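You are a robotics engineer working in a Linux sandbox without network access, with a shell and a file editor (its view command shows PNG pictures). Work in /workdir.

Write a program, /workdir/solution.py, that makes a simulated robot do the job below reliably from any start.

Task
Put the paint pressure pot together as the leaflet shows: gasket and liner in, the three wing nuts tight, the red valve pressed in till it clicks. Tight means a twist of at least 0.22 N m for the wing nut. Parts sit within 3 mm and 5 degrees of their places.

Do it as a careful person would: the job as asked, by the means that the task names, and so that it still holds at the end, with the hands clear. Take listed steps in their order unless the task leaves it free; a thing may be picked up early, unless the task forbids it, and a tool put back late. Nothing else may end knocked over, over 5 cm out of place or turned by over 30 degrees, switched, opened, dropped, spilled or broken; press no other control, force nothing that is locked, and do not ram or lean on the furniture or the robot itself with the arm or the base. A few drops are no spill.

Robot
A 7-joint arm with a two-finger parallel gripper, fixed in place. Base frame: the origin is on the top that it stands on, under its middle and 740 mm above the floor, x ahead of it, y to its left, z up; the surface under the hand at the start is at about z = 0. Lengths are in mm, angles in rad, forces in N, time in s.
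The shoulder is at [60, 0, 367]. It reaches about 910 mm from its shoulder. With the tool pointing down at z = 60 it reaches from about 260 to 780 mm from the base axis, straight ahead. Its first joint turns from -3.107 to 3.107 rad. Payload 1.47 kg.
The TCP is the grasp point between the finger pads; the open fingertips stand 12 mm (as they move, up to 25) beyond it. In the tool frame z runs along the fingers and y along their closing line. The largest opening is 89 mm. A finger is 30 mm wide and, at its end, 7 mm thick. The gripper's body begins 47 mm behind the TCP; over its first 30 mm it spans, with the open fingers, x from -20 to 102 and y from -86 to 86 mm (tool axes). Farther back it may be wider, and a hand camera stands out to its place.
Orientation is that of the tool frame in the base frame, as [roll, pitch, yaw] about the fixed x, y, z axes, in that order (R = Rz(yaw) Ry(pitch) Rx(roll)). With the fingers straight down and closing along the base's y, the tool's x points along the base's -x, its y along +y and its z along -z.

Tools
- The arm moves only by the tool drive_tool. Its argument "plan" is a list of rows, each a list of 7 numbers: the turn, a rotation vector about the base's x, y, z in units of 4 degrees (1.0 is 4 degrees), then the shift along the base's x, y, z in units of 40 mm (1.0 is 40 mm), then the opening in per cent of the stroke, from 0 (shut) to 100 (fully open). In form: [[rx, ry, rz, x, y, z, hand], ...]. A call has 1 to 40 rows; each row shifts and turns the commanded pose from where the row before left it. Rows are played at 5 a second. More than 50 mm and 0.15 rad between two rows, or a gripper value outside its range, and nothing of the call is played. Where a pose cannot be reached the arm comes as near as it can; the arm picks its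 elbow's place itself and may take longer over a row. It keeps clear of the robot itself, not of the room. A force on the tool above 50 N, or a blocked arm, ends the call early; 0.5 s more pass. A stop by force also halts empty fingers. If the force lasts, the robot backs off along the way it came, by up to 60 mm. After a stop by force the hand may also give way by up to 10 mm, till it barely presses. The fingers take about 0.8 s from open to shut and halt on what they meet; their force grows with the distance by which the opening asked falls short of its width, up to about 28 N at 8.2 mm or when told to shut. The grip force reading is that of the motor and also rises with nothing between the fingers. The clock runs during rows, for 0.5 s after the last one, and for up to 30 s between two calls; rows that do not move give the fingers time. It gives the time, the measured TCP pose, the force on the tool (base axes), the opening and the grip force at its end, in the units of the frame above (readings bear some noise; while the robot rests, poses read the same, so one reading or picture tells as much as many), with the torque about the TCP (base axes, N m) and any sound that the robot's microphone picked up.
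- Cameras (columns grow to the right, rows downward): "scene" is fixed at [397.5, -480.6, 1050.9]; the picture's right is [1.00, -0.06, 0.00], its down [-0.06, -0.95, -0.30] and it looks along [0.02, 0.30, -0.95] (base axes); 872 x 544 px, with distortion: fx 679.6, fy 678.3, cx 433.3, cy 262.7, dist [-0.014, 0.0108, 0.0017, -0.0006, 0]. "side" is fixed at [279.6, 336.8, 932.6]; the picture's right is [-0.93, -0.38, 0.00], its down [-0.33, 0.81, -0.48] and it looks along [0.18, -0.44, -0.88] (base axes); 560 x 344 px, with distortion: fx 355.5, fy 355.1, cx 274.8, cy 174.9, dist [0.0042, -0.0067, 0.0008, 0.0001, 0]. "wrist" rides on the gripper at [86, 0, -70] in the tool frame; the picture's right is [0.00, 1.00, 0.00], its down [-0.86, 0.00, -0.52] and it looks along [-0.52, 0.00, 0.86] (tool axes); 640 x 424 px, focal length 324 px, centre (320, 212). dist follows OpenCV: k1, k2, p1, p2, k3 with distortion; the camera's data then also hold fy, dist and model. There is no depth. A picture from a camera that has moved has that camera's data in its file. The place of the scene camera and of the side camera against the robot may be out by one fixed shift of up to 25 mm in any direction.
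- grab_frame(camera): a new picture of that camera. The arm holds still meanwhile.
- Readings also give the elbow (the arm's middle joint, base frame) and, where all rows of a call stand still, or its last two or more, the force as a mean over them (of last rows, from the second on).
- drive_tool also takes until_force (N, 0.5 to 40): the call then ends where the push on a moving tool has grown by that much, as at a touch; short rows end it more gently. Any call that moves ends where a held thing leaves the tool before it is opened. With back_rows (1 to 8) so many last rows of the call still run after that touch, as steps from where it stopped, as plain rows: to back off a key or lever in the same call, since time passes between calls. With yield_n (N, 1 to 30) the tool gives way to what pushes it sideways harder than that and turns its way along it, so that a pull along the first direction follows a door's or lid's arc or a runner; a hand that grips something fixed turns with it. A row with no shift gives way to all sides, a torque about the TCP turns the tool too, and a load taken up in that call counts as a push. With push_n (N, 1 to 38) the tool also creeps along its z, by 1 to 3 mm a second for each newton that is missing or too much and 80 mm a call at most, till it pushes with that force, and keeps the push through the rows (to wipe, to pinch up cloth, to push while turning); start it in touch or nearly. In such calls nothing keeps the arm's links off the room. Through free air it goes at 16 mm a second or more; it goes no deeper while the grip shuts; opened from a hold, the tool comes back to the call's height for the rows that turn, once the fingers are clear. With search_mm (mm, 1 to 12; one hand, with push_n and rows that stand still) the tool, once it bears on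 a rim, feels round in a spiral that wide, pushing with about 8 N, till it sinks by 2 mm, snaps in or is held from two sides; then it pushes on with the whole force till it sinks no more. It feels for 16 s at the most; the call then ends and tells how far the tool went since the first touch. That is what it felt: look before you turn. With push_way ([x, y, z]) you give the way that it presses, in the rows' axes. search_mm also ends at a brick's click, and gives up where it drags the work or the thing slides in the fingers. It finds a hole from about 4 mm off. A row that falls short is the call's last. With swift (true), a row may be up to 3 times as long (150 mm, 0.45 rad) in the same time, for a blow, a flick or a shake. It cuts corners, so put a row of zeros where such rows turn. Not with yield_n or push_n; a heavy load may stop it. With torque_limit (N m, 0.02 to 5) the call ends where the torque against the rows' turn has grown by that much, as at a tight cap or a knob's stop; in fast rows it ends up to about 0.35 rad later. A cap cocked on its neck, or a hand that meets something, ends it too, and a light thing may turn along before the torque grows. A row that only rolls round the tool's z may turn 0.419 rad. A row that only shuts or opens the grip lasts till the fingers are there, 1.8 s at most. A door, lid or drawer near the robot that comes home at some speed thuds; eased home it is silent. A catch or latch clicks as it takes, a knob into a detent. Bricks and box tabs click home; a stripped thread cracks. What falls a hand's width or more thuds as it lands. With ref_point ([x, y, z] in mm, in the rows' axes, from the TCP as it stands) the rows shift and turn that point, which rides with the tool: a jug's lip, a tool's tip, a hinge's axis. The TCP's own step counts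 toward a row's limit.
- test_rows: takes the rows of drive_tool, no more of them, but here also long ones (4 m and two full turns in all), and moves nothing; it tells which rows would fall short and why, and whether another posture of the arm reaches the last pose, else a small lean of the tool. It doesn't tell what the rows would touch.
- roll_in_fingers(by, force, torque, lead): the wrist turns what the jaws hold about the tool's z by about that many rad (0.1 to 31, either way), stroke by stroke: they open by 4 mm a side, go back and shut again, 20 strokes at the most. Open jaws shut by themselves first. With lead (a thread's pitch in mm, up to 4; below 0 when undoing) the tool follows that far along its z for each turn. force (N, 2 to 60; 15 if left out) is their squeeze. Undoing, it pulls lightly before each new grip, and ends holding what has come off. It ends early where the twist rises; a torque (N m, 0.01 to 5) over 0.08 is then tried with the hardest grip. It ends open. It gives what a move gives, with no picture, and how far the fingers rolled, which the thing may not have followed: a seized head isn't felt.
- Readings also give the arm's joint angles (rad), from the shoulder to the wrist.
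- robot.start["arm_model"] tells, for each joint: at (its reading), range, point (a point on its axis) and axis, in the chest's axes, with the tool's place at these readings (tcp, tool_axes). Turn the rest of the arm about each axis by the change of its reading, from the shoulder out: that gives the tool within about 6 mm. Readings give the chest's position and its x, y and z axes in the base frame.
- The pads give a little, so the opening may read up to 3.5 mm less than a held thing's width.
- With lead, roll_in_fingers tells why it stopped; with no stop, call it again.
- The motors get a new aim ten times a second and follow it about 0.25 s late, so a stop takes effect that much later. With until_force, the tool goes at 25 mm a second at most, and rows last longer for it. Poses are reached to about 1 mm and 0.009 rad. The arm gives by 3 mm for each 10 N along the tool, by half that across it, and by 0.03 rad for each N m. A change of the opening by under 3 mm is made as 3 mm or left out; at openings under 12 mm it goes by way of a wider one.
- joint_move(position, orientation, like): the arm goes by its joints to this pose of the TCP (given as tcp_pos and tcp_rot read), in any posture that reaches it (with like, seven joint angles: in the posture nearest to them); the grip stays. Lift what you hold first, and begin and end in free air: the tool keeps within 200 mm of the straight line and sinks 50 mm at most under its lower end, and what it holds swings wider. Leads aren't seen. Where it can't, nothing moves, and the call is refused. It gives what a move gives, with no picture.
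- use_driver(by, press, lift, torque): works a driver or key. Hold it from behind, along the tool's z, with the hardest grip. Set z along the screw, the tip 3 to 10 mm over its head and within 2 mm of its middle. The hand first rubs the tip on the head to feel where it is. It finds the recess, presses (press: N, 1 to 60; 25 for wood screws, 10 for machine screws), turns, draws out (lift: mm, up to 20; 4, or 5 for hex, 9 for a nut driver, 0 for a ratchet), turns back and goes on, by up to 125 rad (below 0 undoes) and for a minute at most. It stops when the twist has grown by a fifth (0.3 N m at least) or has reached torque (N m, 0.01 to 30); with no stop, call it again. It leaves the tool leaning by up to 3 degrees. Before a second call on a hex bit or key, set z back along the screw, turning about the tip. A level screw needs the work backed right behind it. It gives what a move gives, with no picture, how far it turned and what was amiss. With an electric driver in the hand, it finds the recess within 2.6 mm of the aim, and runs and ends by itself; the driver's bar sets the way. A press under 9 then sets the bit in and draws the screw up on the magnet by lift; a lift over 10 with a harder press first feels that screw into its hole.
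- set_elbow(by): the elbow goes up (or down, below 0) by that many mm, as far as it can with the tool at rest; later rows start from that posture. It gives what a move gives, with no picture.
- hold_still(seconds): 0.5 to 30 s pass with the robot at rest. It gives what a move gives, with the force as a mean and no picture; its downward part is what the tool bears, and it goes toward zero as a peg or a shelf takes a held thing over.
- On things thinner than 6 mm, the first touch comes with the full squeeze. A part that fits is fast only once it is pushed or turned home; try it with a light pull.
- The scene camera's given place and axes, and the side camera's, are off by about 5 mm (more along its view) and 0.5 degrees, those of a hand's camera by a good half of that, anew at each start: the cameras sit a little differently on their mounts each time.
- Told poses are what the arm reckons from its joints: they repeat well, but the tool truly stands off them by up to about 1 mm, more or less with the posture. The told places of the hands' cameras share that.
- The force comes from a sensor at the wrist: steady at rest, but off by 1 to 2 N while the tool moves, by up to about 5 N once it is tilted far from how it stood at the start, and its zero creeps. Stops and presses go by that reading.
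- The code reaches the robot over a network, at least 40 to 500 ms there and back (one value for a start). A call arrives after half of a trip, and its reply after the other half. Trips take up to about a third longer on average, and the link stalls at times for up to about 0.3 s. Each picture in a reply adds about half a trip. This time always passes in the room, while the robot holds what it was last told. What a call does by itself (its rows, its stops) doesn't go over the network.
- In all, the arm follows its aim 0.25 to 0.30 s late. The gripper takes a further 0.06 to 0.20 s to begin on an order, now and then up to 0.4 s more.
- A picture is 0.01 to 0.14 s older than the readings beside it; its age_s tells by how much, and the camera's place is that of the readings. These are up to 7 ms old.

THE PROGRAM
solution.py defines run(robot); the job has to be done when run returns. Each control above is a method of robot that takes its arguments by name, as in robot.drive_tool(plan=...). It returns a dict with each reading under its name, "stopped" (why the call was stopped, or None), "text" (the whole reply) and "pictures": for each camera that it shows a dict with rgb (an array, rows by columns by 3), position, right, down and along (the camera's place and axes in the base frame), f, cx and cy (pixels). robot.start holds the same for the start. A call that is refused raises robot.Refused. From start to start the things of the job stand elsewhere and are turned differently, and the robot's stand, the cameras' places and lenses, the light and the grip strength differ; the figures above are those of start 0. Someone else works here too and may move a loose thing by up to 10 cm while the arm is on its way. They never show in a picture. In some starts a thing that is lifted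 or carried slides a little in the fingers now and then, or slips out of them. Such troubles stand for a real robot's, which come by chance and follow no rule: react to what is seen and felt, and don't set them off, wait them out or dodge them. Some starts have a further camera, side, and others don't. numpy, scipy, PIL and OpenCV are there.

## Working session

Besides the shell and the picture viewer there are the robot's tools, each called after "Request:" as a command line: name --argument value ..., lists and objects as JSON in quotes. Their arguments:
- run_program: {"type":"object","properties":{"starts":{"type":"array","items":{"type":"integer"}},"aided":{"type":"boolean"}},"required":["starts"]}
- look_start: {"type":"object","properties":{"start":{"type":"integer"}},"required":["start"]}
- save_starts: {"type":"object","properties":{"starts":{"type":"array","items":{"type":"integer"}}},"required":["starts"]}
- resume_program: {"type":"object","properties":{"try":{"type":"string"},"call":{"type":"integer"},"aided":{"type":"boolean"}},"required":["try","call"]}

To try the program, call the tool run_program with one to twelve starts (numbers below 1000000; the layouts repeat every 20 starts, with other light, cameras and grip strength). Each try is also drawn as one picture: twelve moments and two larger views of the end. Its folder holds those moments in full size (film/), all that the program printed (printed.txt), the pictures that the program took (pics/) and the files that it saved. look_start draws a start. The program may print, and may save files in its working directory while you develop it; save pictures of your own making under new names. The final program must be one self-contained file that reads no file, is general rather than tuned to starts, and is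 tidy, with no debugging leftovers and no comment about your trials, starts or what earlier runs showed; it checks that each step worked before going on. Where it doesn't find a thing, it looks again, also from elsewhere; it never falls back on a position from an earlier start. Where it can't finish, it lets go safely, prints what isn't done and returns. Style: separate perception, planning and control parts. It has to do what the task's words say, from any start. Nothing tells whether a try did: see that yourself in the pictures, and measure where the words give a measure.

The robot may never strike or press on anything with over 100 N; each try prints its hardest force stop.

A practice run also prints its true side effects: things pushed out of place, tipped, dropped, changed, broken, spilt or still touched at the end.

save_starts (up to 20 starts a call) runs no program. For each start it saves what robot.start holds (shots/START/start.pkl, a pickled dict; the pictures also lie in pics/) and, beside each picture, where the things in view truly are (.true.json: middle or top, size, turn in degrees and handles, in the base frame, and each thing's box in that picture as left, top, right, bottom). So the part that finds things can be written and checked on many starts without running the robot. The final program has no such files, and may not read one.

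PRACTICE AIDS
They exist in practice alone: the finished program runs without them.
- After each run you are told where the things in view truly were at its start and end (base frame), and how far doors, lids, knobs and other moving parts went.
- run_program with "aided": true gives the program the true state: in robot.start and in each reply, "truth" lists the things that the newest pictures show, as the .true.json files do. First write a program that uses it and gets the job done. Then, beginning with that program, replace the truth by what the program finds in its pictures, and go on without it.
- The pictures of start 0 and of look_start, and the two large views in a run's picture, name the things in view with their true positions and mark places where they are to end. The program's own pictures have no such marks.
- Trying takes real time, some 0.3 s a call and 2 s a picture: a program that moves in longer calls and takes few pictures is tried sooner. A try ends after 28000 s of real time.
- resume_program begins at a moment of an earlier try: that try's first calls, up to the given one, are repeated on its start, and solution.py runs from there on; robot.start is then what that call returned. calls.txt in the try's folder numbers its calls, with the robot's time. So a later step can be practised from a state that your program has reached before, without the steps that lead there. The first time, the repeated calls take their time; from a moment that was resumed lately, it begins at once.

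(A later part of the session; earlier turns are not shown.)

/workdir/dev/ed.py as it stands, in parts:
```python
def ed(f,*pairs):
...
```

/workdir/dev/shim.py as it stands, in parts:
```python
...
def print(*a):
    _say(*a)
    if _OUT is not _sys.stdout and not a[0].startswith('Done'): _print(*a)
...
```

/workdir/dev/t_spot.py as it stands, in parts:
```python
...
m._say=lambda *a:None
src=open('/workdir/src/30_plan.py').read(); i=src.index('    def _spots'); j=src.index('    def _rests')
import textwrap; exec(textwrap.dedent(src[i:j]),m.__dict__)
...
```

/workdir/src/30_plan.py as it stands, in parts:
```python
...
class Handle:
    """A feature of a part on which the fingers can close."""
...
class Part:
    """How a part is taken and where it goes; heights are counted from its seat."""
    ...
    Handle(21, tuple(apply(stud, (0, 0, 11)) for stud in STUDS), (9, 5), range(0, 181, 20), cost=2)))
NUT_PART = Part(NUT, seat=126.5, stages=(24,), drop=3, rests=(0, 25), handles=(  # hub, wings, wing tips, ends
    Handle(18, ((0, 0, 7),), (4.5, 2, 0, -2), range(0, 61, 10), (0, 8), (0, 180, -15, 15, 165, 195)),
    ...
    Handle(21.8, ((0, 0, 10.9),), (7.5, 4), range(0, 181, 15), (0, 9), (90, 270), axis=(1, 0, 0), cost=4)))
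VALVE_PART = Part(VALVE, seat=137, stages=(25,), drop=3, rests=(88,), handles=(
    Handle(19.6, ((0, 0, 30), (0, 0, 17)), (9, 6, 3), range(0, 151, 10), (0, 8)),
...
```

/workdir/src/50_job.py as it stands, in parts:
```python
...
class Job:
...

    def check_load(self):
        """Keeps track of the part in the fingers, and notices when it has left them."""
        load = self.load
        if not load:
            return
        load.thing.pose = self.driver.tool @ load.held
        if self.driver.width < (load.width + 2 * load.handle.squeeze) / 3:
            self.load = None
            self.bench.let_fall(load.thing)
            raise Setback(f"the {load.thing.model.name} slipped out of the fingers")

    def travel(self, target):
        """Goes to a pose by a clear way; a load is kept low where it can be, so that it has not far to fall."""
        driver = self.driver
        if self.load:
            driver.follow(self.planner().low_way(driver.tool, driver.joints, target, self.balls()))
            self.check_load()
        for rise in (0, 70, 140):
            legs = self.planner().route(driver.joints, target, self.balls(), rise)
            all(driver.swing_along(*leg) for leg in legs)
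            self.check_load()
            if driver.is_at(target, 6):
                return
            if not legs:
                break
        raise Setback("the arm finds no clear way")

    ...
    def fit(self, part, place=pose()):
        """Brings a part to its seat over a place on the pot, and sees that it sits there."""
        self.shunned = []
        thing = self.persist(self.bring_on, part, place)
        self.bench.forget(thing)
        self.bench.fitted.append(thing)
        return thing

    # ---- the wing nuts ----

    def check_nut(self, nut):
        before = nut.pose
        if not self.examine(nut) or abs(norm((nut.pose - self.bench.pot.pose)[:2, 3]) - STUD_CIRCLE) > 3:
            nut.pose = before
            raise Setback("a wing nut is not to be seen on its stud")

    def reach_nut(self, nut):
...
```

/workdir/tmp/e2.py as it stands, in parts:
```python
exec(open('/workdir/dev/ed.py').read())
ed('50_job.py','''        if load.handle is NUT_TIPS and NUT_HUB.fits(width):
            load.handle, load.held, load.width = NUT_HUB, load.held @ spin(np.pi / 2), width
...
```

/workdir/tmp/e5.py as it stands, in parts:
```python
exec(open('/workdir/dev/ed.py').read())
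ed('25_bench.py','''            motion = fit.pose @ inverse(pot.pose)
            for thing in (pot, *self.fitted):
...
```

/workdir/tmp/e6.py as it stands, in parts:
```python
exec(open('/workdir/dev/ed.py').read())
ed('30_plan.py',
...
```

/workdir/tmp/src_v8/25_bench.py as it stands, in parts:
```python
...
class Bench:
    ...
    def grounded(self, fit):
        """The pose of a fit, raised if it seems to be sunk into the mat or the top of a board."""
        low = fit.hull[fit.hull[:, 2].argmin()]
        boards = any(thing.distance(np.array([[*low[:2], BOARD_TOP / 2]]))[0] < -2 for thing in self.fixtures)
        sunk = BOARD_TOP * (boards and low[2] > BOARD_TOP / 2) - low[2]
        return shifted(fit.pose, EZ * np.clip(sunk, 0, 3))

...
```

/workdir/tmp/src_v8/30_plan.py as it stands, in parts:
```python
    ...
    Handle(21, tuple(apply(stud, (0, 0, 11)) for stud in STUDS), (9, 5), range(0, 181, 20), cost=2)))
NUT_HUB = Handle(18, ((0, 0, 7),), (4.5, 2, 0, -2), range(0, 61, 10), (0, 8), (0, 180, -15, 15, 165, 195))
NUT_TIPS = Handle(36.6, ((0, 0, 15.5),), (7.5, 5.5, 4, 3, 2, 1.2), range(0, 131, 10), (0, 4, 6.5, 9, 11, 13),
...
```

```bash
cd /workdir; for r in 176 156; do echo == $r; sed -n '/Done: the lid/,/tighten/p' runs/049_start$r/trace.txt | grep -v "place_pot\|place 2v wing nut.* 1[12][0-9]\.[0-9 ]\] T0.0" | sed 's/ c[0-9]* w[0-9]*\]/]/; s/  */ /g; s/wing nut/nut/' | cut -c1-175; done
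```

```text
== 176
[136 245s] Done: the lid.
[141 253s] place 2v nut [ 543.1 -327. 8.2] T0.0 Y76 s0.78 | err [ 0.1 -1. -0.2] T0 Y-104.0
[141 253s] to_seat w18 cost 0.19 lean 0/0 tipz 2.5 lift [ 0. 0. 42.] goal [353. -85.6 126.5]
[144 258s] still_there NO
[144 258s] Trying again: the nut has moved.
[151 266s] place 2v nut [ 539.5 -244.4 8. ] T0.0 Y73 s0.73 | err [ 0.5 -0.4 -0.4] T0 Y-107.0
[155 278s] place 4v nut [ 539.4 -244.9 8. ] T0.0 Y73 s0.79 | err [ 0.4 -0.9 -0.4] T0 Y-107.0
[155 278s] to_seat w37 cost 1.28 lean 0/0 tipz 8.0 lift [ 0. 0. 102.] goal [353. -85.6 126.5]
[160 286s] still_there NO
[160 286s] Trying again: the nut has moved.
[167 296s] place 2v nut [ 539.6 -244.8 8. ] T0.0 Y73 s0.78 | err [ 0.6 -0.8 -0.4] T0 Y-107.0
[167 296s] to_seat w37 cost 1.52 lean 10/10 tipz 7.0 lift [ 0. 0. 102.] goal [353. -85.6 126.5]
[174 312s] take w 36.7 f 21.9
[174 312s] low_way up 0 along 90 of 241
[180 320s] see_in_hand d [-0.4 1. -0.5] r [ 0.2 0.1 -0.1] w36.7 nut [352.9 -87. 151. ] T0.3 Y115 s0.74 | err [-0.1 -1.1 -0.4] T0 Y-65.0
[182 325s] move False left [0. 0. 3.1] F [0.0, 0.0, 1.1]
[220 431s] place 2v nut [ 572.6 -368.6 8.2] T0.0 Y110 s0.78 | err [ 0.6 -1.6 -0.2] T0 Y110.0
[220 431s] to_seat w18 cost 0.18 lean 0/0 tipz 2.5 lift [ 0. 0. 42.] goal [ 371.4 -184.5 126.5]
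[226 443s] take w 17.1 f 27.7
[226 443s] low_way up 2 along 170 of 272
[231 449s] see_in_hand d [0.2 0.3 0.1] r [-0.4 0.3 0.5] w17.1 nut [ 371.3 -185.3 150.1] T0.4 Y145 s0.75 | err [ 0.3 -1.2 -0.3] T0 Y145.0
[233 454s] move False left [0.3 0.1 2.8] F [0.3, 0.0, 0.5]
[271 559s] place 2v nut [ 672.9 -320.7 9.1] T90.5 Y46 s0.75 | err [ 0.2 -1.9 1. ] T90 Y-135.0
[275 575s] place 4v nut [ 673. -320.8 9. ] T88.9 Y45 s0.74 | err [ 0.2 -1.9 1.2] T90 Y-135.0
[275 575s] to_seat w37 cost 5.97 lean 2/90 tipz 15.5 lift [ 0. 0. 42.] goal [ 447.6 -120.2 126.5]
[280 589s] Trying again: the fingers missed the nut.
[282 592s] move True left [-1.9 1.1 -4.9] F [0.1, 0.1, 0.0]
[287 598s] place 2v nut [ 674.4 -320.5 9. ] T89.4 Y46 s0.75 | err [-0.2 -1.5 1.1] T90 Y-132.0
[291 607s] place 4v nut [ 674.4 -320.8 9. ] T88.5 Y47 s0.75 | err [-0.1 -1.6 1.3] T90 Y-132.0
[291 607s] to_seat w37 cost 6.56 lean 2/90 tipz 15.5 lift [ 0. 0. 42.] goal [ 447.6 -120.2 126.5]
[295 620s] Trying again: the fingers missed the nut.
[297 623s] move True left [-1.5 1. -4.1] F [0.2, 0.1, 0.5]
[302 631s] place 2v nut [ 676.3 -320.6 9. ] T88.9 Y48 s0.75 | err [ 0. -1.2 1.2] T90 Y-130.0
[306 639s] place 4v nut [ 676.2 -321.1 9. ] T88.5 Y49 s0.76 | err [ 0.1 -1.5 1.3] T90 Y-130.0
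[306 639s] to_seat w37 cost 7.27 lean 2/90 tipz 11.5 lift [ 0. 0. 42.] goal [ 447.6 -120.2 126.5]
[310 652s] Trying again: the fingers missed the nut.
[312 655s] move True left [-1.4 1. -4.1] F [0.1, -0.1, 0.3]
[317 662s] place 2v nut [ 677.7 -321.3 9. ] T89.4 Y52 s0.74 | err [ 0.9 -1.4 1.1] T90 Y-129.0
[321 672s] place 4v nut [ 677.7 -321.1 9. ] T88.7 Y51 s0.75 | err [ 0.8 -1.4 1.3] T90 Y-129.0
[321 672s] to_seat w37 cost 7.87 lean 2/90 tipz 11.5 lift [ 0. 0. 42.] goal [ 447.6 -120.2 126.5]
[325 685s] Trying again: the fingers missed the nut.
[327 687s] move True left [-1.9 2.1 -5.1] F [0.1, -0.2, -0.2]
[332 694s] place 2v nut [ 679.3 -321.1 9. ] T89.7 Y52 s0.73 | err [ 0.4 -1.3 1.1] T90 Y-127.0
[336 703s] place 4v nut [ 679.2 -321.7 9. ] T88.9 Y53 s0.75 | err [ 0.5 -1.6 1.2] T90 Y-127.0
[336 703s] to_seat NONE
[336 703s] to_mat w37 cost 3.29 lean 14/14 tipz 27.3 lift [ 0. 0. 42.] goal [ 365.6 -440. 9. ]
[339 721s] move False left [-0.4 -0.4 -0.2] F [0.8, 0.1, 0.3]
[341 726s] take w 36.7 f 21.7
[341 726s] low_way up 10 along 240 of 346
[346 732s] see_in_hand d [-0.7 -0. 0.7] r [-1.5 0.5 1.3] w36.4 nut [ 365.3 -439.3 52.8] T88.2 Y21 s0.64 | err [ 0.6 -1. 0.1] T88 Y-158.0
[348 737s] move False left [0.4 0. 9.7] F [0.5, 0.6, 1.0]
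[355 746s] place 2v nut [ 365. -440.6 9.1] T90.3 Y25 s0.67 | err [-0.1 -1.2 1. ] T90 Y-155.0
[359 757s] place 4v nut [ 365. -440.7 9. ] T89.5 Y25 s0.71 | err [-0. -1.2 1.1] T90 Y-155.0
[359 757s] to_seat w37 cost 5.27 lean 19/70 tipz 2.3 lift [ 0. 0. 42.] goal [ 447.6 -120.2 126.5]
[365 774s] take w 35.6 f 16.3
[365 774s] low_way up 8 along 240 of 357
[372 784s] see_in_hand d [ 1. -0.3 0.9] r [ 0.4 1.9 -0.3] w35.6 nut [ 447.4 -121.8 151.1] T1.8 Y-50 s0.67 | err [ 1.5 -0.5 2.7] T1 Y130.0
[374 788s] ! drive_tool ['stopped in row 8: the held thing left the tool; the commanded pose is now the measured one']
[374 788s] move False left [ 0.1 -0.4 7.5] F [1.6, -0.4, 0.5]
[374 788s] Trying again: the nut slipped out of the fingers.
[381 798s] place 2v nut [ 511.2 -164.7 1. ] T0.0 Y155 s0.74 | err [ 0.2 -0.7 0.6] T2 Y-25.0
[386 806s] place 4v nut [ 511.2 -164.7 0.3] T0.0 Y155 s0.77 | err [ 0.2 -0.7 -0.1] T2 Y-25.0
[386 806s] to_seat w18 cost 0.33 lean 0/0 tipz 2.5 lift [ 0. 0. 42.] goal [ 447.4 -119.9 126.5]
[392 818s] take w 17.1 f 27.8
[396 821s] see_in_hand d [-0.3 0.6 -0.4] r [ 0.4 2.5 -0.6] w17.1 nut [ 447.5 -119.9 151. ] T2.4 Y-154 s0.74 | err [ 0. -1.1 -0.4] T2 Y26.0
[398 826s] move False left [-0.2 0.2 2.8] F [0.5, 0.7, 1.0]
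[445 944s] tighten (0.84:0.01) (0.16:0.00) (-0.85:0.01) (-1.10:0.01) 1.07!-0.07 1.10:0.22 1.13:0.25 1.16:0.31 1.19:0.39 1.23:0.42
== 156
[139 238s] Done: the lid.
[144 247s] place 2v nut [ 573.2 -366.3 8.5] T0.0 Y110 s0.80 | err [1.2 0.7 0.1] T0 Y110.0
[144 247s] to_seat w18 cost 0.17 lean 0/0 tipz 2.5 lift [ 0. 0. 42.] goal [352.9 -83.7 126.5]
[150 258s] take w 17.2 f 27.3
[150 258s] low_way up 27 along 200 of 359
[151 260s] ! drive_tool ['stopped in row 8: the held thing left the tool; the commanded pose is now the measured one']
[151 260s] Trying again: the nut slipped out of the fingers.
[158 268s] place 2v nut [ 476.2 -272.2 22.6] T124.6 Y139 s0.74 | err [-0. 0.5 -0. ] T125 Y139.0
[162 280s] place 4v nut [ 476.3 -272.2 22.6] T125.1 Y139 s0.78 | err [ 0.2 0.5 -0. ] T125 Y139.0
[162 280s] to_seat w37 cost 5.17 lean 45/80 tipz 2.0 lift [ 0. 0. 42.] goal [352.9 -83.7 126.5]
[168 291s] ! drive_tool ['stopped in row 3: the held thing left the tool; the commanded pose is now the measured one']
[168 291s] move False left [-0.1 0.1 -2.5] F [-0.3, -0.1, 0.0]
[168 291s] Trying again: the nut slipped out of the fingers.
[175 299s] place 2v nut [ 474.8 -276.6 17. ] T88.8 Y151 s0.73 | err [0.2 0.3 1.2] T90 Y151.0
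[179 308s] place 4v nut [ 475. -276.7 17. ] T89.0 Y150 s0.73 | err [0.3 0.2 1.2] T90 Y151.0
[179 308s] to_seat w37 cost 5.76 lean 19/70 tipz 2.6 lift [ 0. 0. 42.] goal [352.9 -83.7 126.5]
[184 321s] take w 35.5 f 17.0
[184 321s] low_way up 61 along 70 of 244
[185 322s] ! drive_tool ['stopped in row 4: the held thing left the tool; the commanded pose is now the measured one']
[185 322s] Trying again: the nut slipped out of the fingers.
[192 330s] place 2v nut [ 503.6 -277.2 17. ] T89.3 Y31 s0.78 | err [0.7 0.9 1.1] T90 Y30.0
[196 338s] place 4v nut [ 503.7 -277.4 17. ] T89.4 Y30 s0.78 | err [0.6 0.6 1.1] T90 Y30.0
[196 338s] to_seat NONE
[196 338s] to_mat w22 cost 4.46 lean 6/6 tipz 10.9 lift [ 0. 0. 42.] goal [ 369.4 -444.5 9. ]
[204 359s] take w 18.9 f 28.1
[204 359s] low_way up 2 along 110 of 212
[209 365s] see_in_hand d [ 0. -0. -0.] r [ 0.1 -0.6 2.8] w18.4 nut [ 369.5 -445.2 53.5] T89.2 Y-63 s0.18 | err [ 4.2 2.4 -0.4] T85 Y-85.0
[211 370s] move False left [-0.1 -0.2 10.2] F [0.0, -0.3, 0.8]
[218 377s] place 2v nut [ 367.5 -451.6 9. ] T86.6 Y98 s0.76 | err [0.1 0.6 1.7] T90 Y-82.0
[222 385s] place 4v nut [ 368. -451.8 9. ] T89.0 Y97 s0.73 | err [0.5 0.7 1.2] T90 Y-82.0
[222 385s] to_seat w37 cost 5.09 lean 40/50 tipz 4.6 lift [ 0. 0. 42.] goal [352.9 -83.7 126.5]
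[225 393s] still_there NO
[225 393s] Trying again: the nut has moved.
[232 402s] place 2v nut [ 368.1 -451.4 9. ] T88.4 Y97 s0.73 | err [0.6 0.9 1.3] T90 Y-82.0
[236 410s] place 4v nut [ 368. -451.8 9. ] T89.6 Y97 s0.72 | err [0.5 0.7 1.1] T90 Y-82.0
[236 410s] to_seat w37 cost 5.30 lean 40/50 tipz 4.5 lift [ 0. 0. 42.] goal [352.9 -83.7 126.5]
[241 420s] take w 35.5 f 16.6
[241 420s] low_way up 10 along 180 of 389
[248 429s] see_in_hand d [0.4 0.1 0. ] r [-0.6 -0.5 0.4] w35.5 nut [352.5 -83.7 149.8] T0.5 Y145 s0.58 | err [ 0.5 1.3 -0.6] T0 Y-34.0
[250 434s] move False left [-1.8 1.1 1.8] F [-3.1, 2.7, -0.7]
[250 434s] Trying again: the nut slipped out of the fingers.
[287 532s] place 2v nut [ 543.2 -324.7 8.6] T0.0 Y76 s0.78 | err [0.2 1.3 0.2] T0 Y-104.0
[287 532s] to_seat w18 cost 0.17 lean 0/0 tipz 2.5 lift [ 0. 0. 42.] goal [ 371.5 -182.1 126.5]
[293 543s] take w 17.2 f 28.2
[293 543s] low_way up 1 along 120 of 223
[298 548s] see_in_hand d [ 0.5 -0.6 0.5] r [ 0.3 -0.5 1.9] w17.2 nut [ 372. -181.4 150. ] T0.7 Y144 s0.72 | err [0.1 0.5 0.6] T0 Y-35.0
[300 552s] move False left [-0.3 -0.6 2.8] F [-0.6, 0.0, 0.6]
[338 658s] place 2v nut [656.6 -52.6 1.5] T56.4 Y35 s0.37 | err [-17.1 280.7 -0.1] T90 Y-135.0
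[349 689s] place 2v nut [ 673.6 -318. 9. ] T89.3 Y45 s0.73 | err [0.8 0.8 1.2] T90 Y-135.0
[355 702s] place 4v nut [ 673.4 -318.2 9. ] T89.5 Y45 s0.70 | err [0.7 0.6 1.1] T90 Y-135.0
[355 702s] to_seat w37 cost 6.25 lean 1/90 tipz 11.5 lift [ 0. 0. 42.] goal [ 447.3 -116.3 126.5]
[361 717s] take w 35.5 f 16.3
[361 717s] low_way up 68 along 220 of 326
[368 726s] see_in_hand d [-1.2 0.1 0. ] r [-1.2 -1. -1.3] w35.5 nut [ 447.7 -116. 149.2] T1.6 Y-20 s0.81 | err [-0. 0.9 -1.2] T0 Y161.0
[370 731s] ! drive_tool ['stopped in row 10: the held thing left the tool; the commanded pose is now the measured one']
[370 731s] move False left [ 0.3 -0.3 1.2] F [-0.6, 0.0, -0.5]
[370 731s] Trying again: the nut slipped out of the fingers.
[421 861s] tighten (0.54:0.01) (0.16:0.02) (0.49:0.01) (-1.56:0.01) 1.66!-0.12 1.67:0.28 1.70:0.37 1.74:0.32 1.77:0.35 1.80:0.41
```

```bash
cd /workdir && python3 - <<'E'
import glob,re
for f in sorted(glob.glob('runs/0[2-4]*/trace.txt')):
    L=open(f).read().split('\n')
    for i,l in enumerate(L):
        m=re.search(r'(to_seat|to_mat) w37 cost (\S+) lean (\S+) tipz (\S+)',l)
        if m:
            out=[]
            for k in L[i+1:]:
                if 'place ' in k: break
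                if 'take w' in k: out.append(k.split('take ')[1])
                if 'Trying' in k: out.append(k.split('again: ')[1])
            T=re.search(r' T(\S+)',L[i-1] if 'place' in L[i-1] else L[i-2])
            print(f[5:17],*m.groups(),'T',T and T.group(1),out)
E
for r in 63 77 167; do echo == $r; sed -n '/Done: finding/,/Done: the lid/p' runs/049_start$r/trace.txt | grep -v "place_pot" | sed 's/ c[0-9]* w[0-9]*\]/]/; s/  */ /g; s/wing nut/nut/; s/lift.*//' | cut -c1-160 | grep -v "lid" ; done
```

```text
021_start55/ to_seat 5.82 1/90 15.5 T 90.1 ['the fingers missed the wing nut.']
021_start56/ to_mat 5.64 13/75 25.2 T 90.6 ['w 36.7 f 28.3']
024_start79/ to_seat 1.11 0/0 8.0 T 0.0 ['w 36.8 f 27.7']
025_start63/ to_seat 5.50 21/70 2.6 T 91.2 ['the fingers missed the wing nut.']
025_start73/ to_seat 1.48 10/10 6.8 T 0.0 ['the wing nut has moved.']
025_start73/ to_seat 1.49 10/10 6.8 T 0.0 ['w 36.8 f 28.0']
025_start76/ to_seat 5.96 1/90 15.5 T 88.9 ['w 16.7 f 28.0']
025_start77/ to_seat 4.82 39/50 4.6 T 88.5 ['w 37.2 f 28.3', 'the wing nut slipped out of the fingers.']
025_start77/ to_seat 2.79 40/40 11.3 T 0.0 ['w 36.8 f 27.5']
026_start77/ to_seat 2.79 40/40 11.3 T 0.0 ['w 36.8 f 27.9']
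026_start81/ to_seat 1.27 10/10 8.1 T 0.0 ['the arm finds no clear way.']
026_start81/ to_seat 1.29 20/20 8.5 T 0.0 ['the arm finds no clear way.']
026_start81/ to_seat 1.51 20/20 7.3 T 0.0 ['the arm finds no clear way.']
026_start81/ to_seat 1.72 10/10 8.1 T 0.0 ['the arm finds no clear way.']
026_start81/ to_seat 1.87 10/10 8.1 T 0.0 ['the arm finds no clear way.']
027_start63/ to_seat 1.30 10/10 6.6 T 0.0 ['w 36.7 f 28.0']
027_start77/ to_seat 2.41 40/40 9.8 T 0.0 ['w 36.8 f 27.9']
028_start101 to_seat 1.39 20/20 8.5 T 0.0 ['w 36.7 f 28.0']
028_start116 to_seat 1.07 0/0 8.0 T 0.0 ['the wing nut has moved.']
028_start116 to_seat 1.13 10/10 8.1 T 0.0 ['w 36.7 f 28.0']
028_start116 to_mat 3.54 9/9 27.8 T 91.2 ['w 35.6 f 27.7']
028_start116 to_seat 5.48 22/70 3.6 T 89.6 ['w 36.7 f 27.1']
028_start119 to_seat 1.11 0/0 8.0 T 0.0 ['w 36.9 f 27.8']
039_start136 to_seat 5.97 2/90 15.5 T 88.9 ['the fingers missed the wing nut.']
039_start137 to_seat 2.74 40/40 9.8 T 0.0 ['w 36.6 f 27.9']
039_start139 to_seat 1.11 0/0 8.0 T 0.0 ['w 36.7 f 27.8']
039_start141 to_seat 1.41 20/20 8.5 T 0.0 ['w 36.8 f 28.2']
040_start149 to_seat 1.09 0/0 8.0 T 0.0 ['w 36.8 f 27.8']
040_start150 to_seat 1.59 10/10 6.0 T 0.0 ['w 36.8 f 27.4']
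040_start151 to_seat 1.94 30/30 7.5 T 0.0 ['w 36.8 f 27.8']
040_start152 to_seat 5.29 31/60 3.9 T 89.9 ['w 37.2 f 27.5', 'the wing nut slipped out of the fingers.']
040_start156 to_mat 4.79 41/41 26.4 T 89.3 ['w 37.2 f 28.0', 'the wing nut slipped out of the fingers.']
040_start156 to_seat 5.66 33/90 6.5 T 123.4 ['w 36.7 f 28.3']
040_start157 to_seat 2.75 40/40 9.8 T 0.0 ['w 36.7 f 28.1']
049_start152 to_seat 5.99 9/90 9.0 T 90.3 ['w 37.2 f 21.7']
049_start156 to_seat 5.17 45/80 2.0 T 125.1 ['the wing nut slipped out of the fingers.']
049_start156 to_seat 5.76 19/70 2.6 T 89.0 ['w 35.5 f 17.0', 'the wing nut slipped out of the fingers.']
049_start156 to_seat 5.09 40/50 4.6 T 89.0 ['the wing nut has moved.']
049_start156 to_seat 5.30 40/50 4.5 T 89.6 ['w 35.5 f 16.6', 'the wing nut slipped out of the fingers.']
049_start156 to_seat 6.25 1/90 11.5 T 89.5 ['w 35.5 f 16.3', 'the wing nut slipped out of the fingers.']
049_start161 to_seat 1.37 20/20 8.5 T 0.0 ['w 36.9 f 16.6', 'the wing nut slipped out of the fingers.']
049_start176 to_seat 1.28 0/0 8.0 T 0.0 ['the wing nut has moved.']
049_start176 to_seat 1.52 10/10 7.0 T 0.0 ['w 36.7 f 21.9']
049_start176 to_seat 5.97 2/90 15.5 T 88.9 ['the fingers missed the wing nut.']
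049_start176 to_seat 6.56 2/90 15.5 T 88.5 ['the fingers missed the wing nut.']
049_start176 to_seat 7.27 2/90 11.5 T 88.5 ['the fingers missed the wing nut.']
049_start176 to_seat 7.87 2/90 11.5 T 88.7 ['the fingers missed the wing nut.']
049_start176 to_mat 3.29 14/14 27.3 T 88.9 ['w 36.7 f 21.7']
049_start176 to_seat 5.27 19/70 2.3 T 89.5 ['w 35.6 f 16.3', 'the wing nut slipped out of the fingers.']
049_start63/ to_seat 5.06 40/50 4.6 T 89.4 ['the wing nut has moved.']
049_start63/ to_seat 5.23 31/60 3.9 T 89.4 ['w 36.7 f 18.0', 'the wing nut slipped out of the fingers.']
049_start77/ to_seat 2.75 40/40 9.8 T 0.0 ['w 36.8 f 22.2']
== 63
[27 34s] Done: finding the parts.
[33 47s] place 2v gasket [225.1 194.9 17.4] T0.0 Y3 s0.81 | err [ 1.1 -1.1 0. ] T0 Y-66.0
[33 47s] to_seat w18 cost 0.41 lean 10/10 tipz -4.7 
[39 58s] take w 17.2 f 27.8
[39 58s] low_way up 56 along 200 of 331
[44 65s] see_in_hand d [ 0.7 -0.4 0.4] r [-0.3 -0.4 0.4] w17.2 gasket [441.1 -26.8 181.4] T0.6 Y-119 s0.73 | err [ 0.2 -0.7 0. ] T0 Y173.0
[47 70s] see_in_hand d [-0.7 -0.1 0.4] r [ 0. 0. -0.6] w17.2 gasket [440.2 -27. 114.1] T0.1 Y-119 s0.65 | err [ 0.2 0. -0.3] T0 Y174.0
[49 74s] move False left [-0.1 -0.3 12.9] F [0.0, 0.0, 0.8]
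[56 82s] place 2v gasket [441.2 -27.2 92. ] T0.0 Y-125 s0.71 | err [ 0.2 -0.2 -0.4] T0 Y173.0
[56 82s] Done: the gasket.
[60 87s] place 2v liner [386.4 150.3 4.8] T9.6 Y19 s0.90 | err [ 0.7 -0.6 0.9] T10 Y98.0
[64 95s] place 4v liner [386.4 150.3 4.8] T9.6 Y16 s0.88 | err [ 0.6 -0.6 0.9] T10 Y98.0
[64 95s] to_seat w58 cost 0.06 lean 10/0 tipz 73.0 
[70 106s] ! drive_tool ['stopped in row 3: the held thing left the tool; the commanded pose is now the measured one']
[70 106s] move False left [ 0.5 -0.5 -0.1] F [0.2, -0.5, 0.0]
[70 106s] Trying again: the liner slipped out of the fingers.
[77 114s] place 2v liner [316.6 133.9 29. ] T88.6 Y-6 s0.79 | err [-0.3 -1.5 1.2] T90 Y174.0
[82 124s] place 4v liner [316.8 133.5 29. ] T89.9 Y-6 s0.85 | err [-0.3 -1.9 0.1] T90 Y174.0
[82 124s] to_seat w58 cost 1.63 lean 45/45 tipz 75.9 
[88 137s] take w 57.2 f 16.3
[105 163s] see_in_hand d [-2. -0. 1.9] r [-0.3 -2.4 -0.8] w56.8 liner [441. -24.7 150.5] T2.8 Y16 s0.70 | err [-0.1 3.3 0.1] T4 Y-114.0
[108 167s] see_in_hand d [ 0.3 -0.1 -0.3] r [-0.4 0.1 -0.4] w56.8 liner [441. -26.6 108.3] T0.4 Y16 s0.66 | err [0.3 3.3 0. ] T6 Y-114.0
[110 170s] move False left [ 0.3 -0. 79. ] F [0.1, -0.1, 0.6]
[112 174s] move False left [ 0.6 0.2 78.8] F [0.0, -0.6, 0.3]
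[114 179s] move False left [-0.2 0.7 78.8] F [0.9, -0.3, 0.3]
[116 183s] move False left [ 0.4 -0.4 79. ] F [1.1, 0.1, 0.1]
[118 187s] move False left [ 0.3 0.4 78.9] F [1.0, 1.2, 1.3]
[124 195s] low_way up 0 along 50 of 221
[133 211s] see_in_hand d [ 0.1 0.1 -0.3] r [ 0.1 -0.1 0.1] w56.8 liner [440.6 -25.8 152.6] T0.1 Y16 s0.66 | err [-0.6 3.2 0.3] T6 Y-114.0
[136 214s] see_in_hand d [-0. -0. -0.] r [-0.3 0.1 -0.3] w56.8 liner [440.8 -25.9 107.9] T0.3 Y16 s0.67 | err [0.1 3.2 0.6] T6 Y-114.0
[138 218s] move False left [-0.3 0.6 79.1] F [-0.2, -0.2, 0.2]
[140 222s] move False left [ 0.6 0.3 78.6] F [-0.4, -0.6, 0.3]
[142 226s] move False left [ 0.1 0.4 78.8] F [0.6, 0.0, 0.2]
[144 231s] move False left [ 0.4 -0.3 78.8] F [1.0, 0.6, 0.5]
[146 235s] move False left [ 0.1 0.1 78.8] F [1.1, 0.9, 0.8]
[147 238s] Trying again: the liner does not go in.
[151 247s] see_in_hand d [-0.1 0.1 0. ] r [1.3 0.2 1.2] w56.3 liner [ 409.9 -428. 45. ] T1.9 Y120 s0.60 | err [-3.9 -1.5 -0.3] T7 Y-10.0
[153 251s] move False left [ 0. -0.3 12.2] F [0.4, -1.1, -0.3]
[162 263s] place 2v liner [ 416.7 -427. 0.2] T0.0 Y-2 s0.95 | err [-0.3 0. -0.1] T0 Y-10.0
[162 263s] to_seat w58 cost 0.03 lean 0/0 tipz 73.0 
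[168 274s] take w 58.1 f 17.0
[168 274s] low_way up 35 along 290 of 402
[173 280s] see_in_hand d [ 0.1 -0.6 1. ] r [-0.2 -0.3 -0.6] w58.1 liner [441.3 -26.4 152.5] T0.5 Y16 s0.85 | err [ 0.7 -0.4 0.2] T0 Y8.0
[176 285s] see_in_hand d [-0.1 0.1 -0.3] r [ 0. 0. -0.1] w58.1 liner [441. -26.3 108.3] T0.3 Y16 s0.85 | err [-0. -0.6 0. ] T0 Y8.0
[178 293s] move False left [ 0.2 -1.1 8.9] F [0.5, -0.9, -0.1]
[185 300s] place 2v liner [441.5 -26.9 18.2] T0.0 Y5 s0.93 | err [ 0.5 0.1 -0.1] T0 Y7.0
[185 300s] Done: the liner.
[193 317s] to_seat w26 cost 0.01 lean 4/0 tipz 27.0 
[199 332s] take w 26.0 f 28.2
[199 332s] low_way up 0 along 130 of 235
[209 347s] move False left [-0.1 0.3 2.8] F [0.8, -0.7, -2.9]
== 77
[29 48s] Done: finding the parts.
[35 64s] place 2v gasket [193.8 139.2 17.6] T0.0 Y-5 s0.84 | err [-0.2 -0.8 0.2] T0 Y-9.0
[35 64s] to_seat w18 cost 0.72 lean 10/10 tipz -4.7 
[41 80s] take w 17.2 f 27.6
[41 80s] low_way up 0 along 230 of 370
[46 87s] see_in_hand d [0. 0.4 0.2] r [-0. -0.1 -0.4] w17.2 gasket [ 440.9 -121.1 181.8] T0.3 Y-22 s0.82 | err [-0.1 -0.1 0.4] T0 Y-26.0
[49 94s] see_in_hand d [ 0.7 0.6 -0.2] r [-0.1 0. 0. ] w17.2 gasket [ 440.4 -120.9 114.6] T0.3 Y-22 s0.73 | err [-0.6 0.1 0.2] T0 Y-26.0
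[51 99s] move False left [-0.1 -0.6 14.1] F [-0.8, -0.5, 0.3]
[58 108s] place 2v gasket [ 441.1 -120.3 92.2] T0.0 Y-30 s0.82 | err [ 0.1 -0.3 -0.2] T0 Y-25.0
[58 108s] Done: the gasket.
[62 115s] place 2v liner [424.9 90.5 0.2] T0.0 Y6 s0.96 | err [-0.1 -0.5 -0.1] T0 Y-101.0
[62 115s] to_seat w58 cost 0.03 lean 0/0 tipz 73.0 
[68 128s] take w 57.6 f 21.9
[68 128s] low_way up 10 along 80 of 211
[69 129s] ! drive_tool ['stopped in row 4: the held thing left the tool; the commanded pose is now the measured one']
[69 129s] Trying again: the liner slipped out of the fingers.
[76 139s] place 2v liner [382.1 149.3 29.4] T90.3 Y23 s0.81 | err [ 0. -0.8 0.2] T90 Y-157.0
[80 149s] place 4v liner [382. 149.6 29.2] T90.1 Y23 s0.86 | err [ 0. -0.5 0.1] T90 Y-157.0
[80 149s] to_seat w58 cost 2.10 lean 47/45 tipz 75.9 
[88 165s] take w 58.0 f 24.0
[88 165s] low_way up 67 along 70 of 189
[90 169s] ! joint_move ['heard: thud, thud', 'stopped: the held thing left the tool; the commanded pose is now the measured one']
[90 169s] Trying again: the liner slipped out of the fingers.
[97 180s] place 2v liner [555.5 74.1 29. ] T89.8 Y-78 s0.88 | err [-1.3 -0.7 0.2] T90 Y101.0
[103 189s] place 4v liner [555.4 74.3 28.9] T89.8 Y-78 s0.83 | err [-1.4 -0.6 0.1] T90 Y101.0
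[103 189s] to_seat w58 cost 2.70 lean 45/45 tipz 75.9 
[112 208s] take w 58.0 f 21.6
[112 208s] low_way up 67 along 50 of 179
[115 212s] REFUSED joint_move it found no way there; nothing moved
[121 227s] see_in_hand d [-0.2 0.2 0.4] r [ 0.7 -2.2 -0.6] w58.0 liner [ 438.1 -120.1 152.8] T2.5 Y-22 s0.76 | err [-0.1 -0. 1.5] T1 Y63.0
[124 232s] see_in_hand d [-0.2 0.2 0.4] r [ 0.8 -0.8 1.1] w58.0 liner [ 440. -120.6 107.9] T0.8 Y-24 s0.68 | err [-0.4 -0.5 1.6] T3 Y63.0
[126 237s] move False left [-0.5 0. 76.7] F [-1.4, 0.5, 0.4]
[128 245s] move False left [ 0.5 -0.3 16.7] F [-0.3, 0.2, 0.2]
[135 255s] place 2v liner [ 441.3 -121.3 18.3] T0.0 Y-19 s0.91 | err [-0.7 -0.3 -0. ] T0 Y69.0
[135 255s] Done: the liner.
[139 262s] to_seat w26 cost 0.01 lean 0/0 tipz 27.0 
[145 276s] take w 25.6 f 28.3
[145 276s] low_way up 13 along 120 of 229
[155 295s] move False left [-0.1 0.2 2.9] F [-0.2, 0.0, -2.6]
== 167
[28 48s] Done: finding the parts.
[33 81s] place 2v gasket [179.8 196.5 17.1] T0.0 Y-18 s0.80 | err [-0.2 0.5 -0.3] T0 Y-33.0
[33 81s] to_seat w18 cost 0.82 lean 10/10 tipz -1.7 
[39 97s] ! drive_tool ['stopped in row 6: the held thing left the tool; the commanded pose is now the measured one']
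[39 97s] move False left [ 0.5 0.1 -12.1] F [-0.2, -0.1, 0.0]
[39 97s] Trying again: the gasket slipped out of the fingers.
[46 106s] place 2v gasket [202.4 212. 15.8] T9.1 Y1 s0.86 | err [-0.2 0. 0.4] T9 Y-18.0
[50 116s] place 4v gasket [202.4 212. 16. ] T9.3 Y-6 s0.89 | err [-0.2 0. 0.5] T9 Y-18.0
[50 116s] to_seat w18 cost 1.04 lean 37/30 tipz 1.6 
[56 135s] take w 14.8 f 28.2
[56 135s] low_way up 43 along 150 of 286
[57 137s] ! drive_tool ['stopped in row 7: the held thing left the tool; the commanded pose is now the measured one']
[57 137s] Trying again: the gasket slipped out of the fingers.
[64 148s] place 2v gasket [271.8 187.1 8.2] T0.0 Y-3 s0.89 | err [-1.2 0.1 -0.2] T0 Y4.0
[68 161s] place 4v gasket [271.8 187.1 8.3] T0.0 Y-2 s0.88 | err [-1.2 0.1 -0.1] T0 Y4.0
[68 161s] to_seat w18 cost 0.27 lean 10/10 tipz -4.7 
[76 178s] take w 17.7 f 27.9
[76 178s] low_way up 66 along 50 of 166
[81 184s] see_in_hand d [-0.7 1.2 10.8] r [-13.4 -1.5 -0.2] w17.7 gasket [464.5 134.8 171. ] T13.3 Y-85 s0.86 | err [-0.3 0.3 0.6] T13 Y-79.0
[83 187s] see_in_hand d [-0. -0. 0.7] r [ 0. -0.2 -0.1] w17.7 gasket [467.6 135.3 181.5] T0.1 Y-85 s0.88 | err [-1.4 0.3 0.1] T0 Y-80.0
[86 193s] see_in_hand d [ 0.3 0.1 -1. ] r [0.1 0.2 0.2] w17.7 gasket [467.1 134.6 114.8] T0.1 Y-86 s0.80 | err [-0.9 0.6 0.4] T0 Y-80.0
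[88 198s] move False left [ 0.4 -0.4 9.8] F [0.0, 0.1, 0.5]
[95 208s] place 2v gasket [466.7 135.1 92. ] T0.0 Y-90 s0.82 | err [-0.3 0.1 -0.4] T0 Y-79.0
[95 208s] Done: the gasket.
[99 215s] place 2v liner [257.9 312.6 8.5] T0.0 Y-11 s0.94 | err [-1.1 0.6 0.2] T0 Y-91.0
[99 215s] to_seat w58 cost 0.03 lean 0/0 tipz 73.0 
[105 228s] take w 57.1 f 19.0
[105 228s] low_way up 1 along 160 of 275
[110 235s] see_in_hand d [-0.9 -0.8 0.5] r [-0. -0.1 0. ] w57.1 liner [466.3 135.8 152.6] T0.2 Y-58 s0.85 | err [-0.6 0.8 0.3] T0 Y-138.0
[113 241s] see_in_hand d [-0.2 -0.2 -0.1] r [ 0. -0. 0.6] w57.1 liner [466.9 135.2 107.9] T0.2 Y-58 s0.85 | err [-0.9 0.3 0.6] T0 Y-138.0
[115 250s] move False left [0.1 0.1 8.6] F [-0.5, -0.4, 0.3]
[122 259s] place 2v liner [467.7 135.4 18.3] T0.0 Y-63 s0.94 | err [-1.3 0.4 0. ] T0 Y-139.0
[122 259s] Done: the liner.
[130 281s] to_seat w26 cost 2.18 lean 30/70 tipz 41.8 
[137 301s] take w 25.7 f 28.1
[137 301s] low_way up 0 along 250 of 369
[147 319s] low_way up 0 along 120 of 221
[154 330s] REFUSED joint_move it found no way there; nothing moved
[167 370s] move False left [-0. 0.5 40. ] F [0.1, -0.1, -2.3]
[169 377s] move False left [-0.6 -0.3 3.4] F [0.3, 0.1, -2.3]
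```

```bash
cd /workdir && cat > tmp/e.py <<'E'
exec(open('/workdir/dev/ed.py').read())
old=open('/workdir/tmp/src_v8/30_plan.py').read()
ed('30_plan.py',('NUT_PART = Part(','VALVE_PART = '),old[old.index('NUT_HUB = Handle('):old.index('VALVE_PART = ')])
old=open('/workdir/tmp/src_v8/50_job.py').read()
ed('50_job.py',('    def check_load','    def travel'),old[old.index('    def check_load'):old.index('    def travel')])
ed('25_bench.py','raised if it seems to be sunk into the mat','raised if it seems to be sunk by over 1 mm into the mat','np.clip(sunk, 0, 3)','np.clip(sunk - 1, 0, 3)')
E
python3 tmp/e.py; diff -r tmp/src_v8 src; awk 'length>120' src/*.py; sh dev/build.sh; cat dev/t_rand.py
```

```text
diff -r tmp/src_v8/25_bench.py src/25_bench.py
163c163
<         """The pose of a fit, raised if it seems to be sunk into the mat or the top of a board."""
---
>         """The pose of a fit, raised if it seems to be sunk by over 1 mm into the mat or the top of a board."""
167c167
<         return shifted(fit.pose, EZ * np.clip(sunk, 0, 3))
---
>         return shifted(fit.pose, EZ * np.clip(sunk - 1, 0, 3))
diff -r tmp/src_v8/30_plan.py src/30_plan.py
9c9
< PUSH_LENGTH, WORTH_TRYING = 60.0, 0.1
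---
> CARRY_HEIGHTS, PUSH_LENGTH, WORTH_TRYING = (50, 75, 108), 60.0, 0.1
249a250,261
> 
>     def low_way(self, tool, joints, target, load):
>         """The ends of a level stretch toward the target, as low and as long as there is room for; perhaps none."""
>         way, lowest = (target - tool)[:3, 3] * [1, 1, 0], (apply(tool, load[:, :3])[:, 2] - load[:, 3]).min()
>         shifts, options = np.outer(np.arange(0, max(norm(way) - 100, 1), 10), unit(way)), [(0, [])]
>         for height in np.maximum(CARRY_HEIGHTS, lowest):
>             tools = shifted(tool, shifts + (height - lowest) * EZ)
>             postures, reached = self.arm.adjust(tools, np.tile(joints, (len(tools), 1)))
>             room = self._room(*self.arm.balls(postures, load)).min(1)
>             count = np.argmin([*(reached & (room > np.clip(room[0] - 1, 12, 25))), False])
>             options.append((max(count - 4, 0) * (TRAVEL_HEIGHT - height), tools[[0, count - 1]]))
>         return max(options, key=lambda option: option[0])[1]
diff -r tmp/src_v8/50_job.py src/50_job.py
62a63
>         """Goes to a pose by a clear way; a load is kept low where it can be, so that it has not far to fall."""
63a65,67
>         if self.load:
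>             driver.follow(self.planner().low_way(driver.tool, driver.joints, target, self.balls()))
>             self.check_load()
2069 solution.py
"""One part moved or dropped at random; its step is run on the kinematic robot."""
from t_dry import *
import io,contextlib
def stable(m,rng):
    H=ConvexHull(m.points); com={NUT:9.3,LID:12,VALVE:22,LINER:39,GASKET:2.2}[m]*EZ
    up=unit(rng.normal(size=3)); P=m.points[H.vertices]-com
    for k in range(400):
        c=unit(up+rng.normal(size=(30,3))*0.05*0.99**k); h=-(c@P.T).min(1)
        if h.min()< -(P@up).min(): up=c[h.argmin()]
    return rot(EZ*rng.uniform(0,7))@swing(up,EZ)
def case(seed):
    rng=np.random.default_rng(seed); s=rng.choice(ALL); R,j=make(s); b=j.bench=R.truth; R.step='x'; arm=j.arm
    R.q=arm.solve(next(j.planner().overview(450,430,[0]))[None])[0][0]; R.T=arm.forward(R.q[None])[0][0]; j.driver.reading=R.rd(); j.driver.aim=R.T
    order=[GASKET,LINER,LID,NUT,VALVE]; m=[NUT,NUT,NUT,LID,LINER,VALVE,GASKET][seed%7]; part=PARTS[m]; k=0; n=rng.integers(3)
    for t in list(b.loose):
        if order.index(t.model)<order.index(m) or (m is NUT and t.model is NUT and k<n):
            t.pose=b.pot.pose@(STUDS[k]@spin(rng.uniform(0,3)) if t.model is NUT else pose())@pose(EZ*(PARTS[t.model].seat-7.5*(t.model is NUT))); k+=t.model is NUT; b.forget(t); b.fitted.append(t)
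    t=[t for t in b.loose if t.model is m][0]; p0=t.middle; moved=rng.uniform()<.4
    while True:
        p=(p0+heading(rng.uniform(0,7))*rng.uniform(50,100) if moved else p0+(b.pot.middle-p0)*rng.uniform()+rng.normal(size=3)*50)*[1,1,0]
        t.pose=pose(p)@m.resting(stable(m,rng) if m is LID or not(m is GASKET or moved) else rot(EZ*rng.uniform(0,7)))
        if any(o.distance((p+4*EZ)[None])[0]<-3 for o in b.fixtures): t.pose=shifted(t.pose,8*EZ)
        elif b.pot.distance((p+6*EZ)[None])[0]<-3: t.pose=shifted(t.pose,12.5*EZ)
        if min(o.distance(t.hull).min() for o in b.things(t))>-0.5: break
    o='%d %s %d %s T%.0f z%.0f pot%.0f r%.0f'%(seed,m.name.split()[-1],s,'mv' if moved else 'dr',tilt(t.pose)/DEG,t.hull[:,2].min(),norm((t.middle-b.pot.middle)[:2]),norm((t.middle-arm.shoulder)[:2]))
    return R,j,part,t,(STUDS[n] if m is NUT else pose()),o
if __name__=='__main__':
  for seed in (range(int(sys.argv[1]),int(sys.argv[2])) if sys.argv[1]!='-' else map(int,sys.argv[2:])):
    R,j,part,t,place,o=case(seed); t0=time.time(); out=io.StringIO()
    try:
        with contextlib.redirect_stdout(out): j.fit(part,place)
    except (GaveUp,Setback) as e: R.notes.append('STOP')
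    L=[l[14:] for l in out.getvalue().splitlines()]
    print(o,'%.0frad'%R.dq,R.worst[:2],'top',R.top[0],[f'{L.count(l)}x {l}' for l in set(L)] or '',R.notes[-5:] or '','%.0fs'%(time.time()-t0),flush=True)
```

```bash
cd /workdir; ls; ls tmp | head -80; wc -c src/*.py; diff -r src tmp/src_v8
```

```text
__pycache__
dev
pics
runs
shots
solution.py
src
start0
tmp
a.jpg
a.png
a.py
b.jpg
b1.txt
b2.txt
bench12.pkl
bench20.pkl
bench21.pkl
bench22.pkl
bench23.pkl
bench24.pkl
bench25.pkl
bench26.pkl
bench27.pkl
bench28.pkl
bench29.pkl
bench30.pkl
bench31.pkl
bench33.pkl
bench34.pkl
bench35.pkl
bench36.pkl
bench37.pkl
bench38.pkl
bench39.pkl
c.py
c2.py
close.txt
col.npy
d.py
drop1_23.pkl
drop2_0.pkl
drop2_12.pkl
drop2_23.pkl
drop5_13.pkl
e.py
e1.py
e2.py
e3.py
e4.py
e5.py
e6.py
final_033.py
final_v8.py
fix.pkl
o1
o2
p1.txt
p2.txt
replay_025_start63.txt
replay_025_start66.txt
replay_025_start70.txt
replay_025_start77.txt
route81.pkl
shapes_try.py
solution_028.py
src_v1
src_v2
src_v3
src_v4
src_v5
src_v6
src_v7
src_v8
st_025_start63.pkl
st_025_start66.pkl
st_025_start70.pkl
st_025_start77.pkl
t.py
test_040.py
v.py
v2.py
  3276 src/00_head.py
 14140 src/10_shapes.py
  1630 src/15_hand.py
 21685 src/20_see.py
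  9803 src/25_bench.py
 28685 src/30_plan.py
  5789 src/40_control.py
 19059 src/50_job.py
104067 total
diff -r src/25_bench.py tmp/src_v8/25_bench.py
163c163
<         """The pose of a fit, raised if it seems to be sunk by over 1 mm into the mat or the top of a board."""
---
>         """The pose of a fit, raised if it seems to be sunk into the mat or the top of a board."""
167c167
<         return shifted(fit.pose, EZ * np.clip(sunk - 1, 0, 3))
---
>         return shifted(fit.pose, EZ * np.clip(sunk, 0, 3))
diff -r src/30_plan.py tmp/src_v8/30_plan.py
9c9
< CARRY_HEIGHTS, PUSH_LENGTH, WORTH_TRYING = (50, 75, 108), 60.0, 0.1
---
> PUSH_LENGTH, WORTH_TRYING = 60.0, 0.1
250,261d249
< 
<     def low_way(self, tool, joints, target, load):
<         """The ends of a level stretch toward the target, as low and as long as there is room for; perhaps none."""
<         way, lowest = (target - tool)[:3, 3] * [1, 1, 0], (apply(tool, load[:, :3])[:, 2] - load[:, 3]).min()
<         shifts, options = np.outer(np.arange(0, max(norm(way) - 100, 1), 10), unit(way)), [(0, [])]
<         for height in np.maximum(CARRY_HEIGHTS, lowest):
<             tools = shifted(tool, shifts + (height - lowest) * EZ)
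<             postures, reached = self.arm.adjust(tools, np.tile(joints, (len(tools), 1)))
<             room = self._room(*self.arm.balls(postures, load)).min(1)
<             count = np.argmin([*(reached & (room > np.clip(room[0] - 1, 12, 25))), False])
<             options.append((max(count - 4, 0) * (TRAVEL_HEIGHT - height), tools[[0, count - 1]]))
<         return max(options, key=lambda option: option[0])[1]
diff -r src/50_job.py tmp/src_v8/50_job.py
63d62
<         """Goes to a pose by a clear way; a load is kept low where it can be, so that it has not far to fall."""
65,67d63
<         if self.load:
<             driver.follow(self.planner().low_way(driver.tool, driver.joints, target, self.balls()))
<             self.check_load()
```

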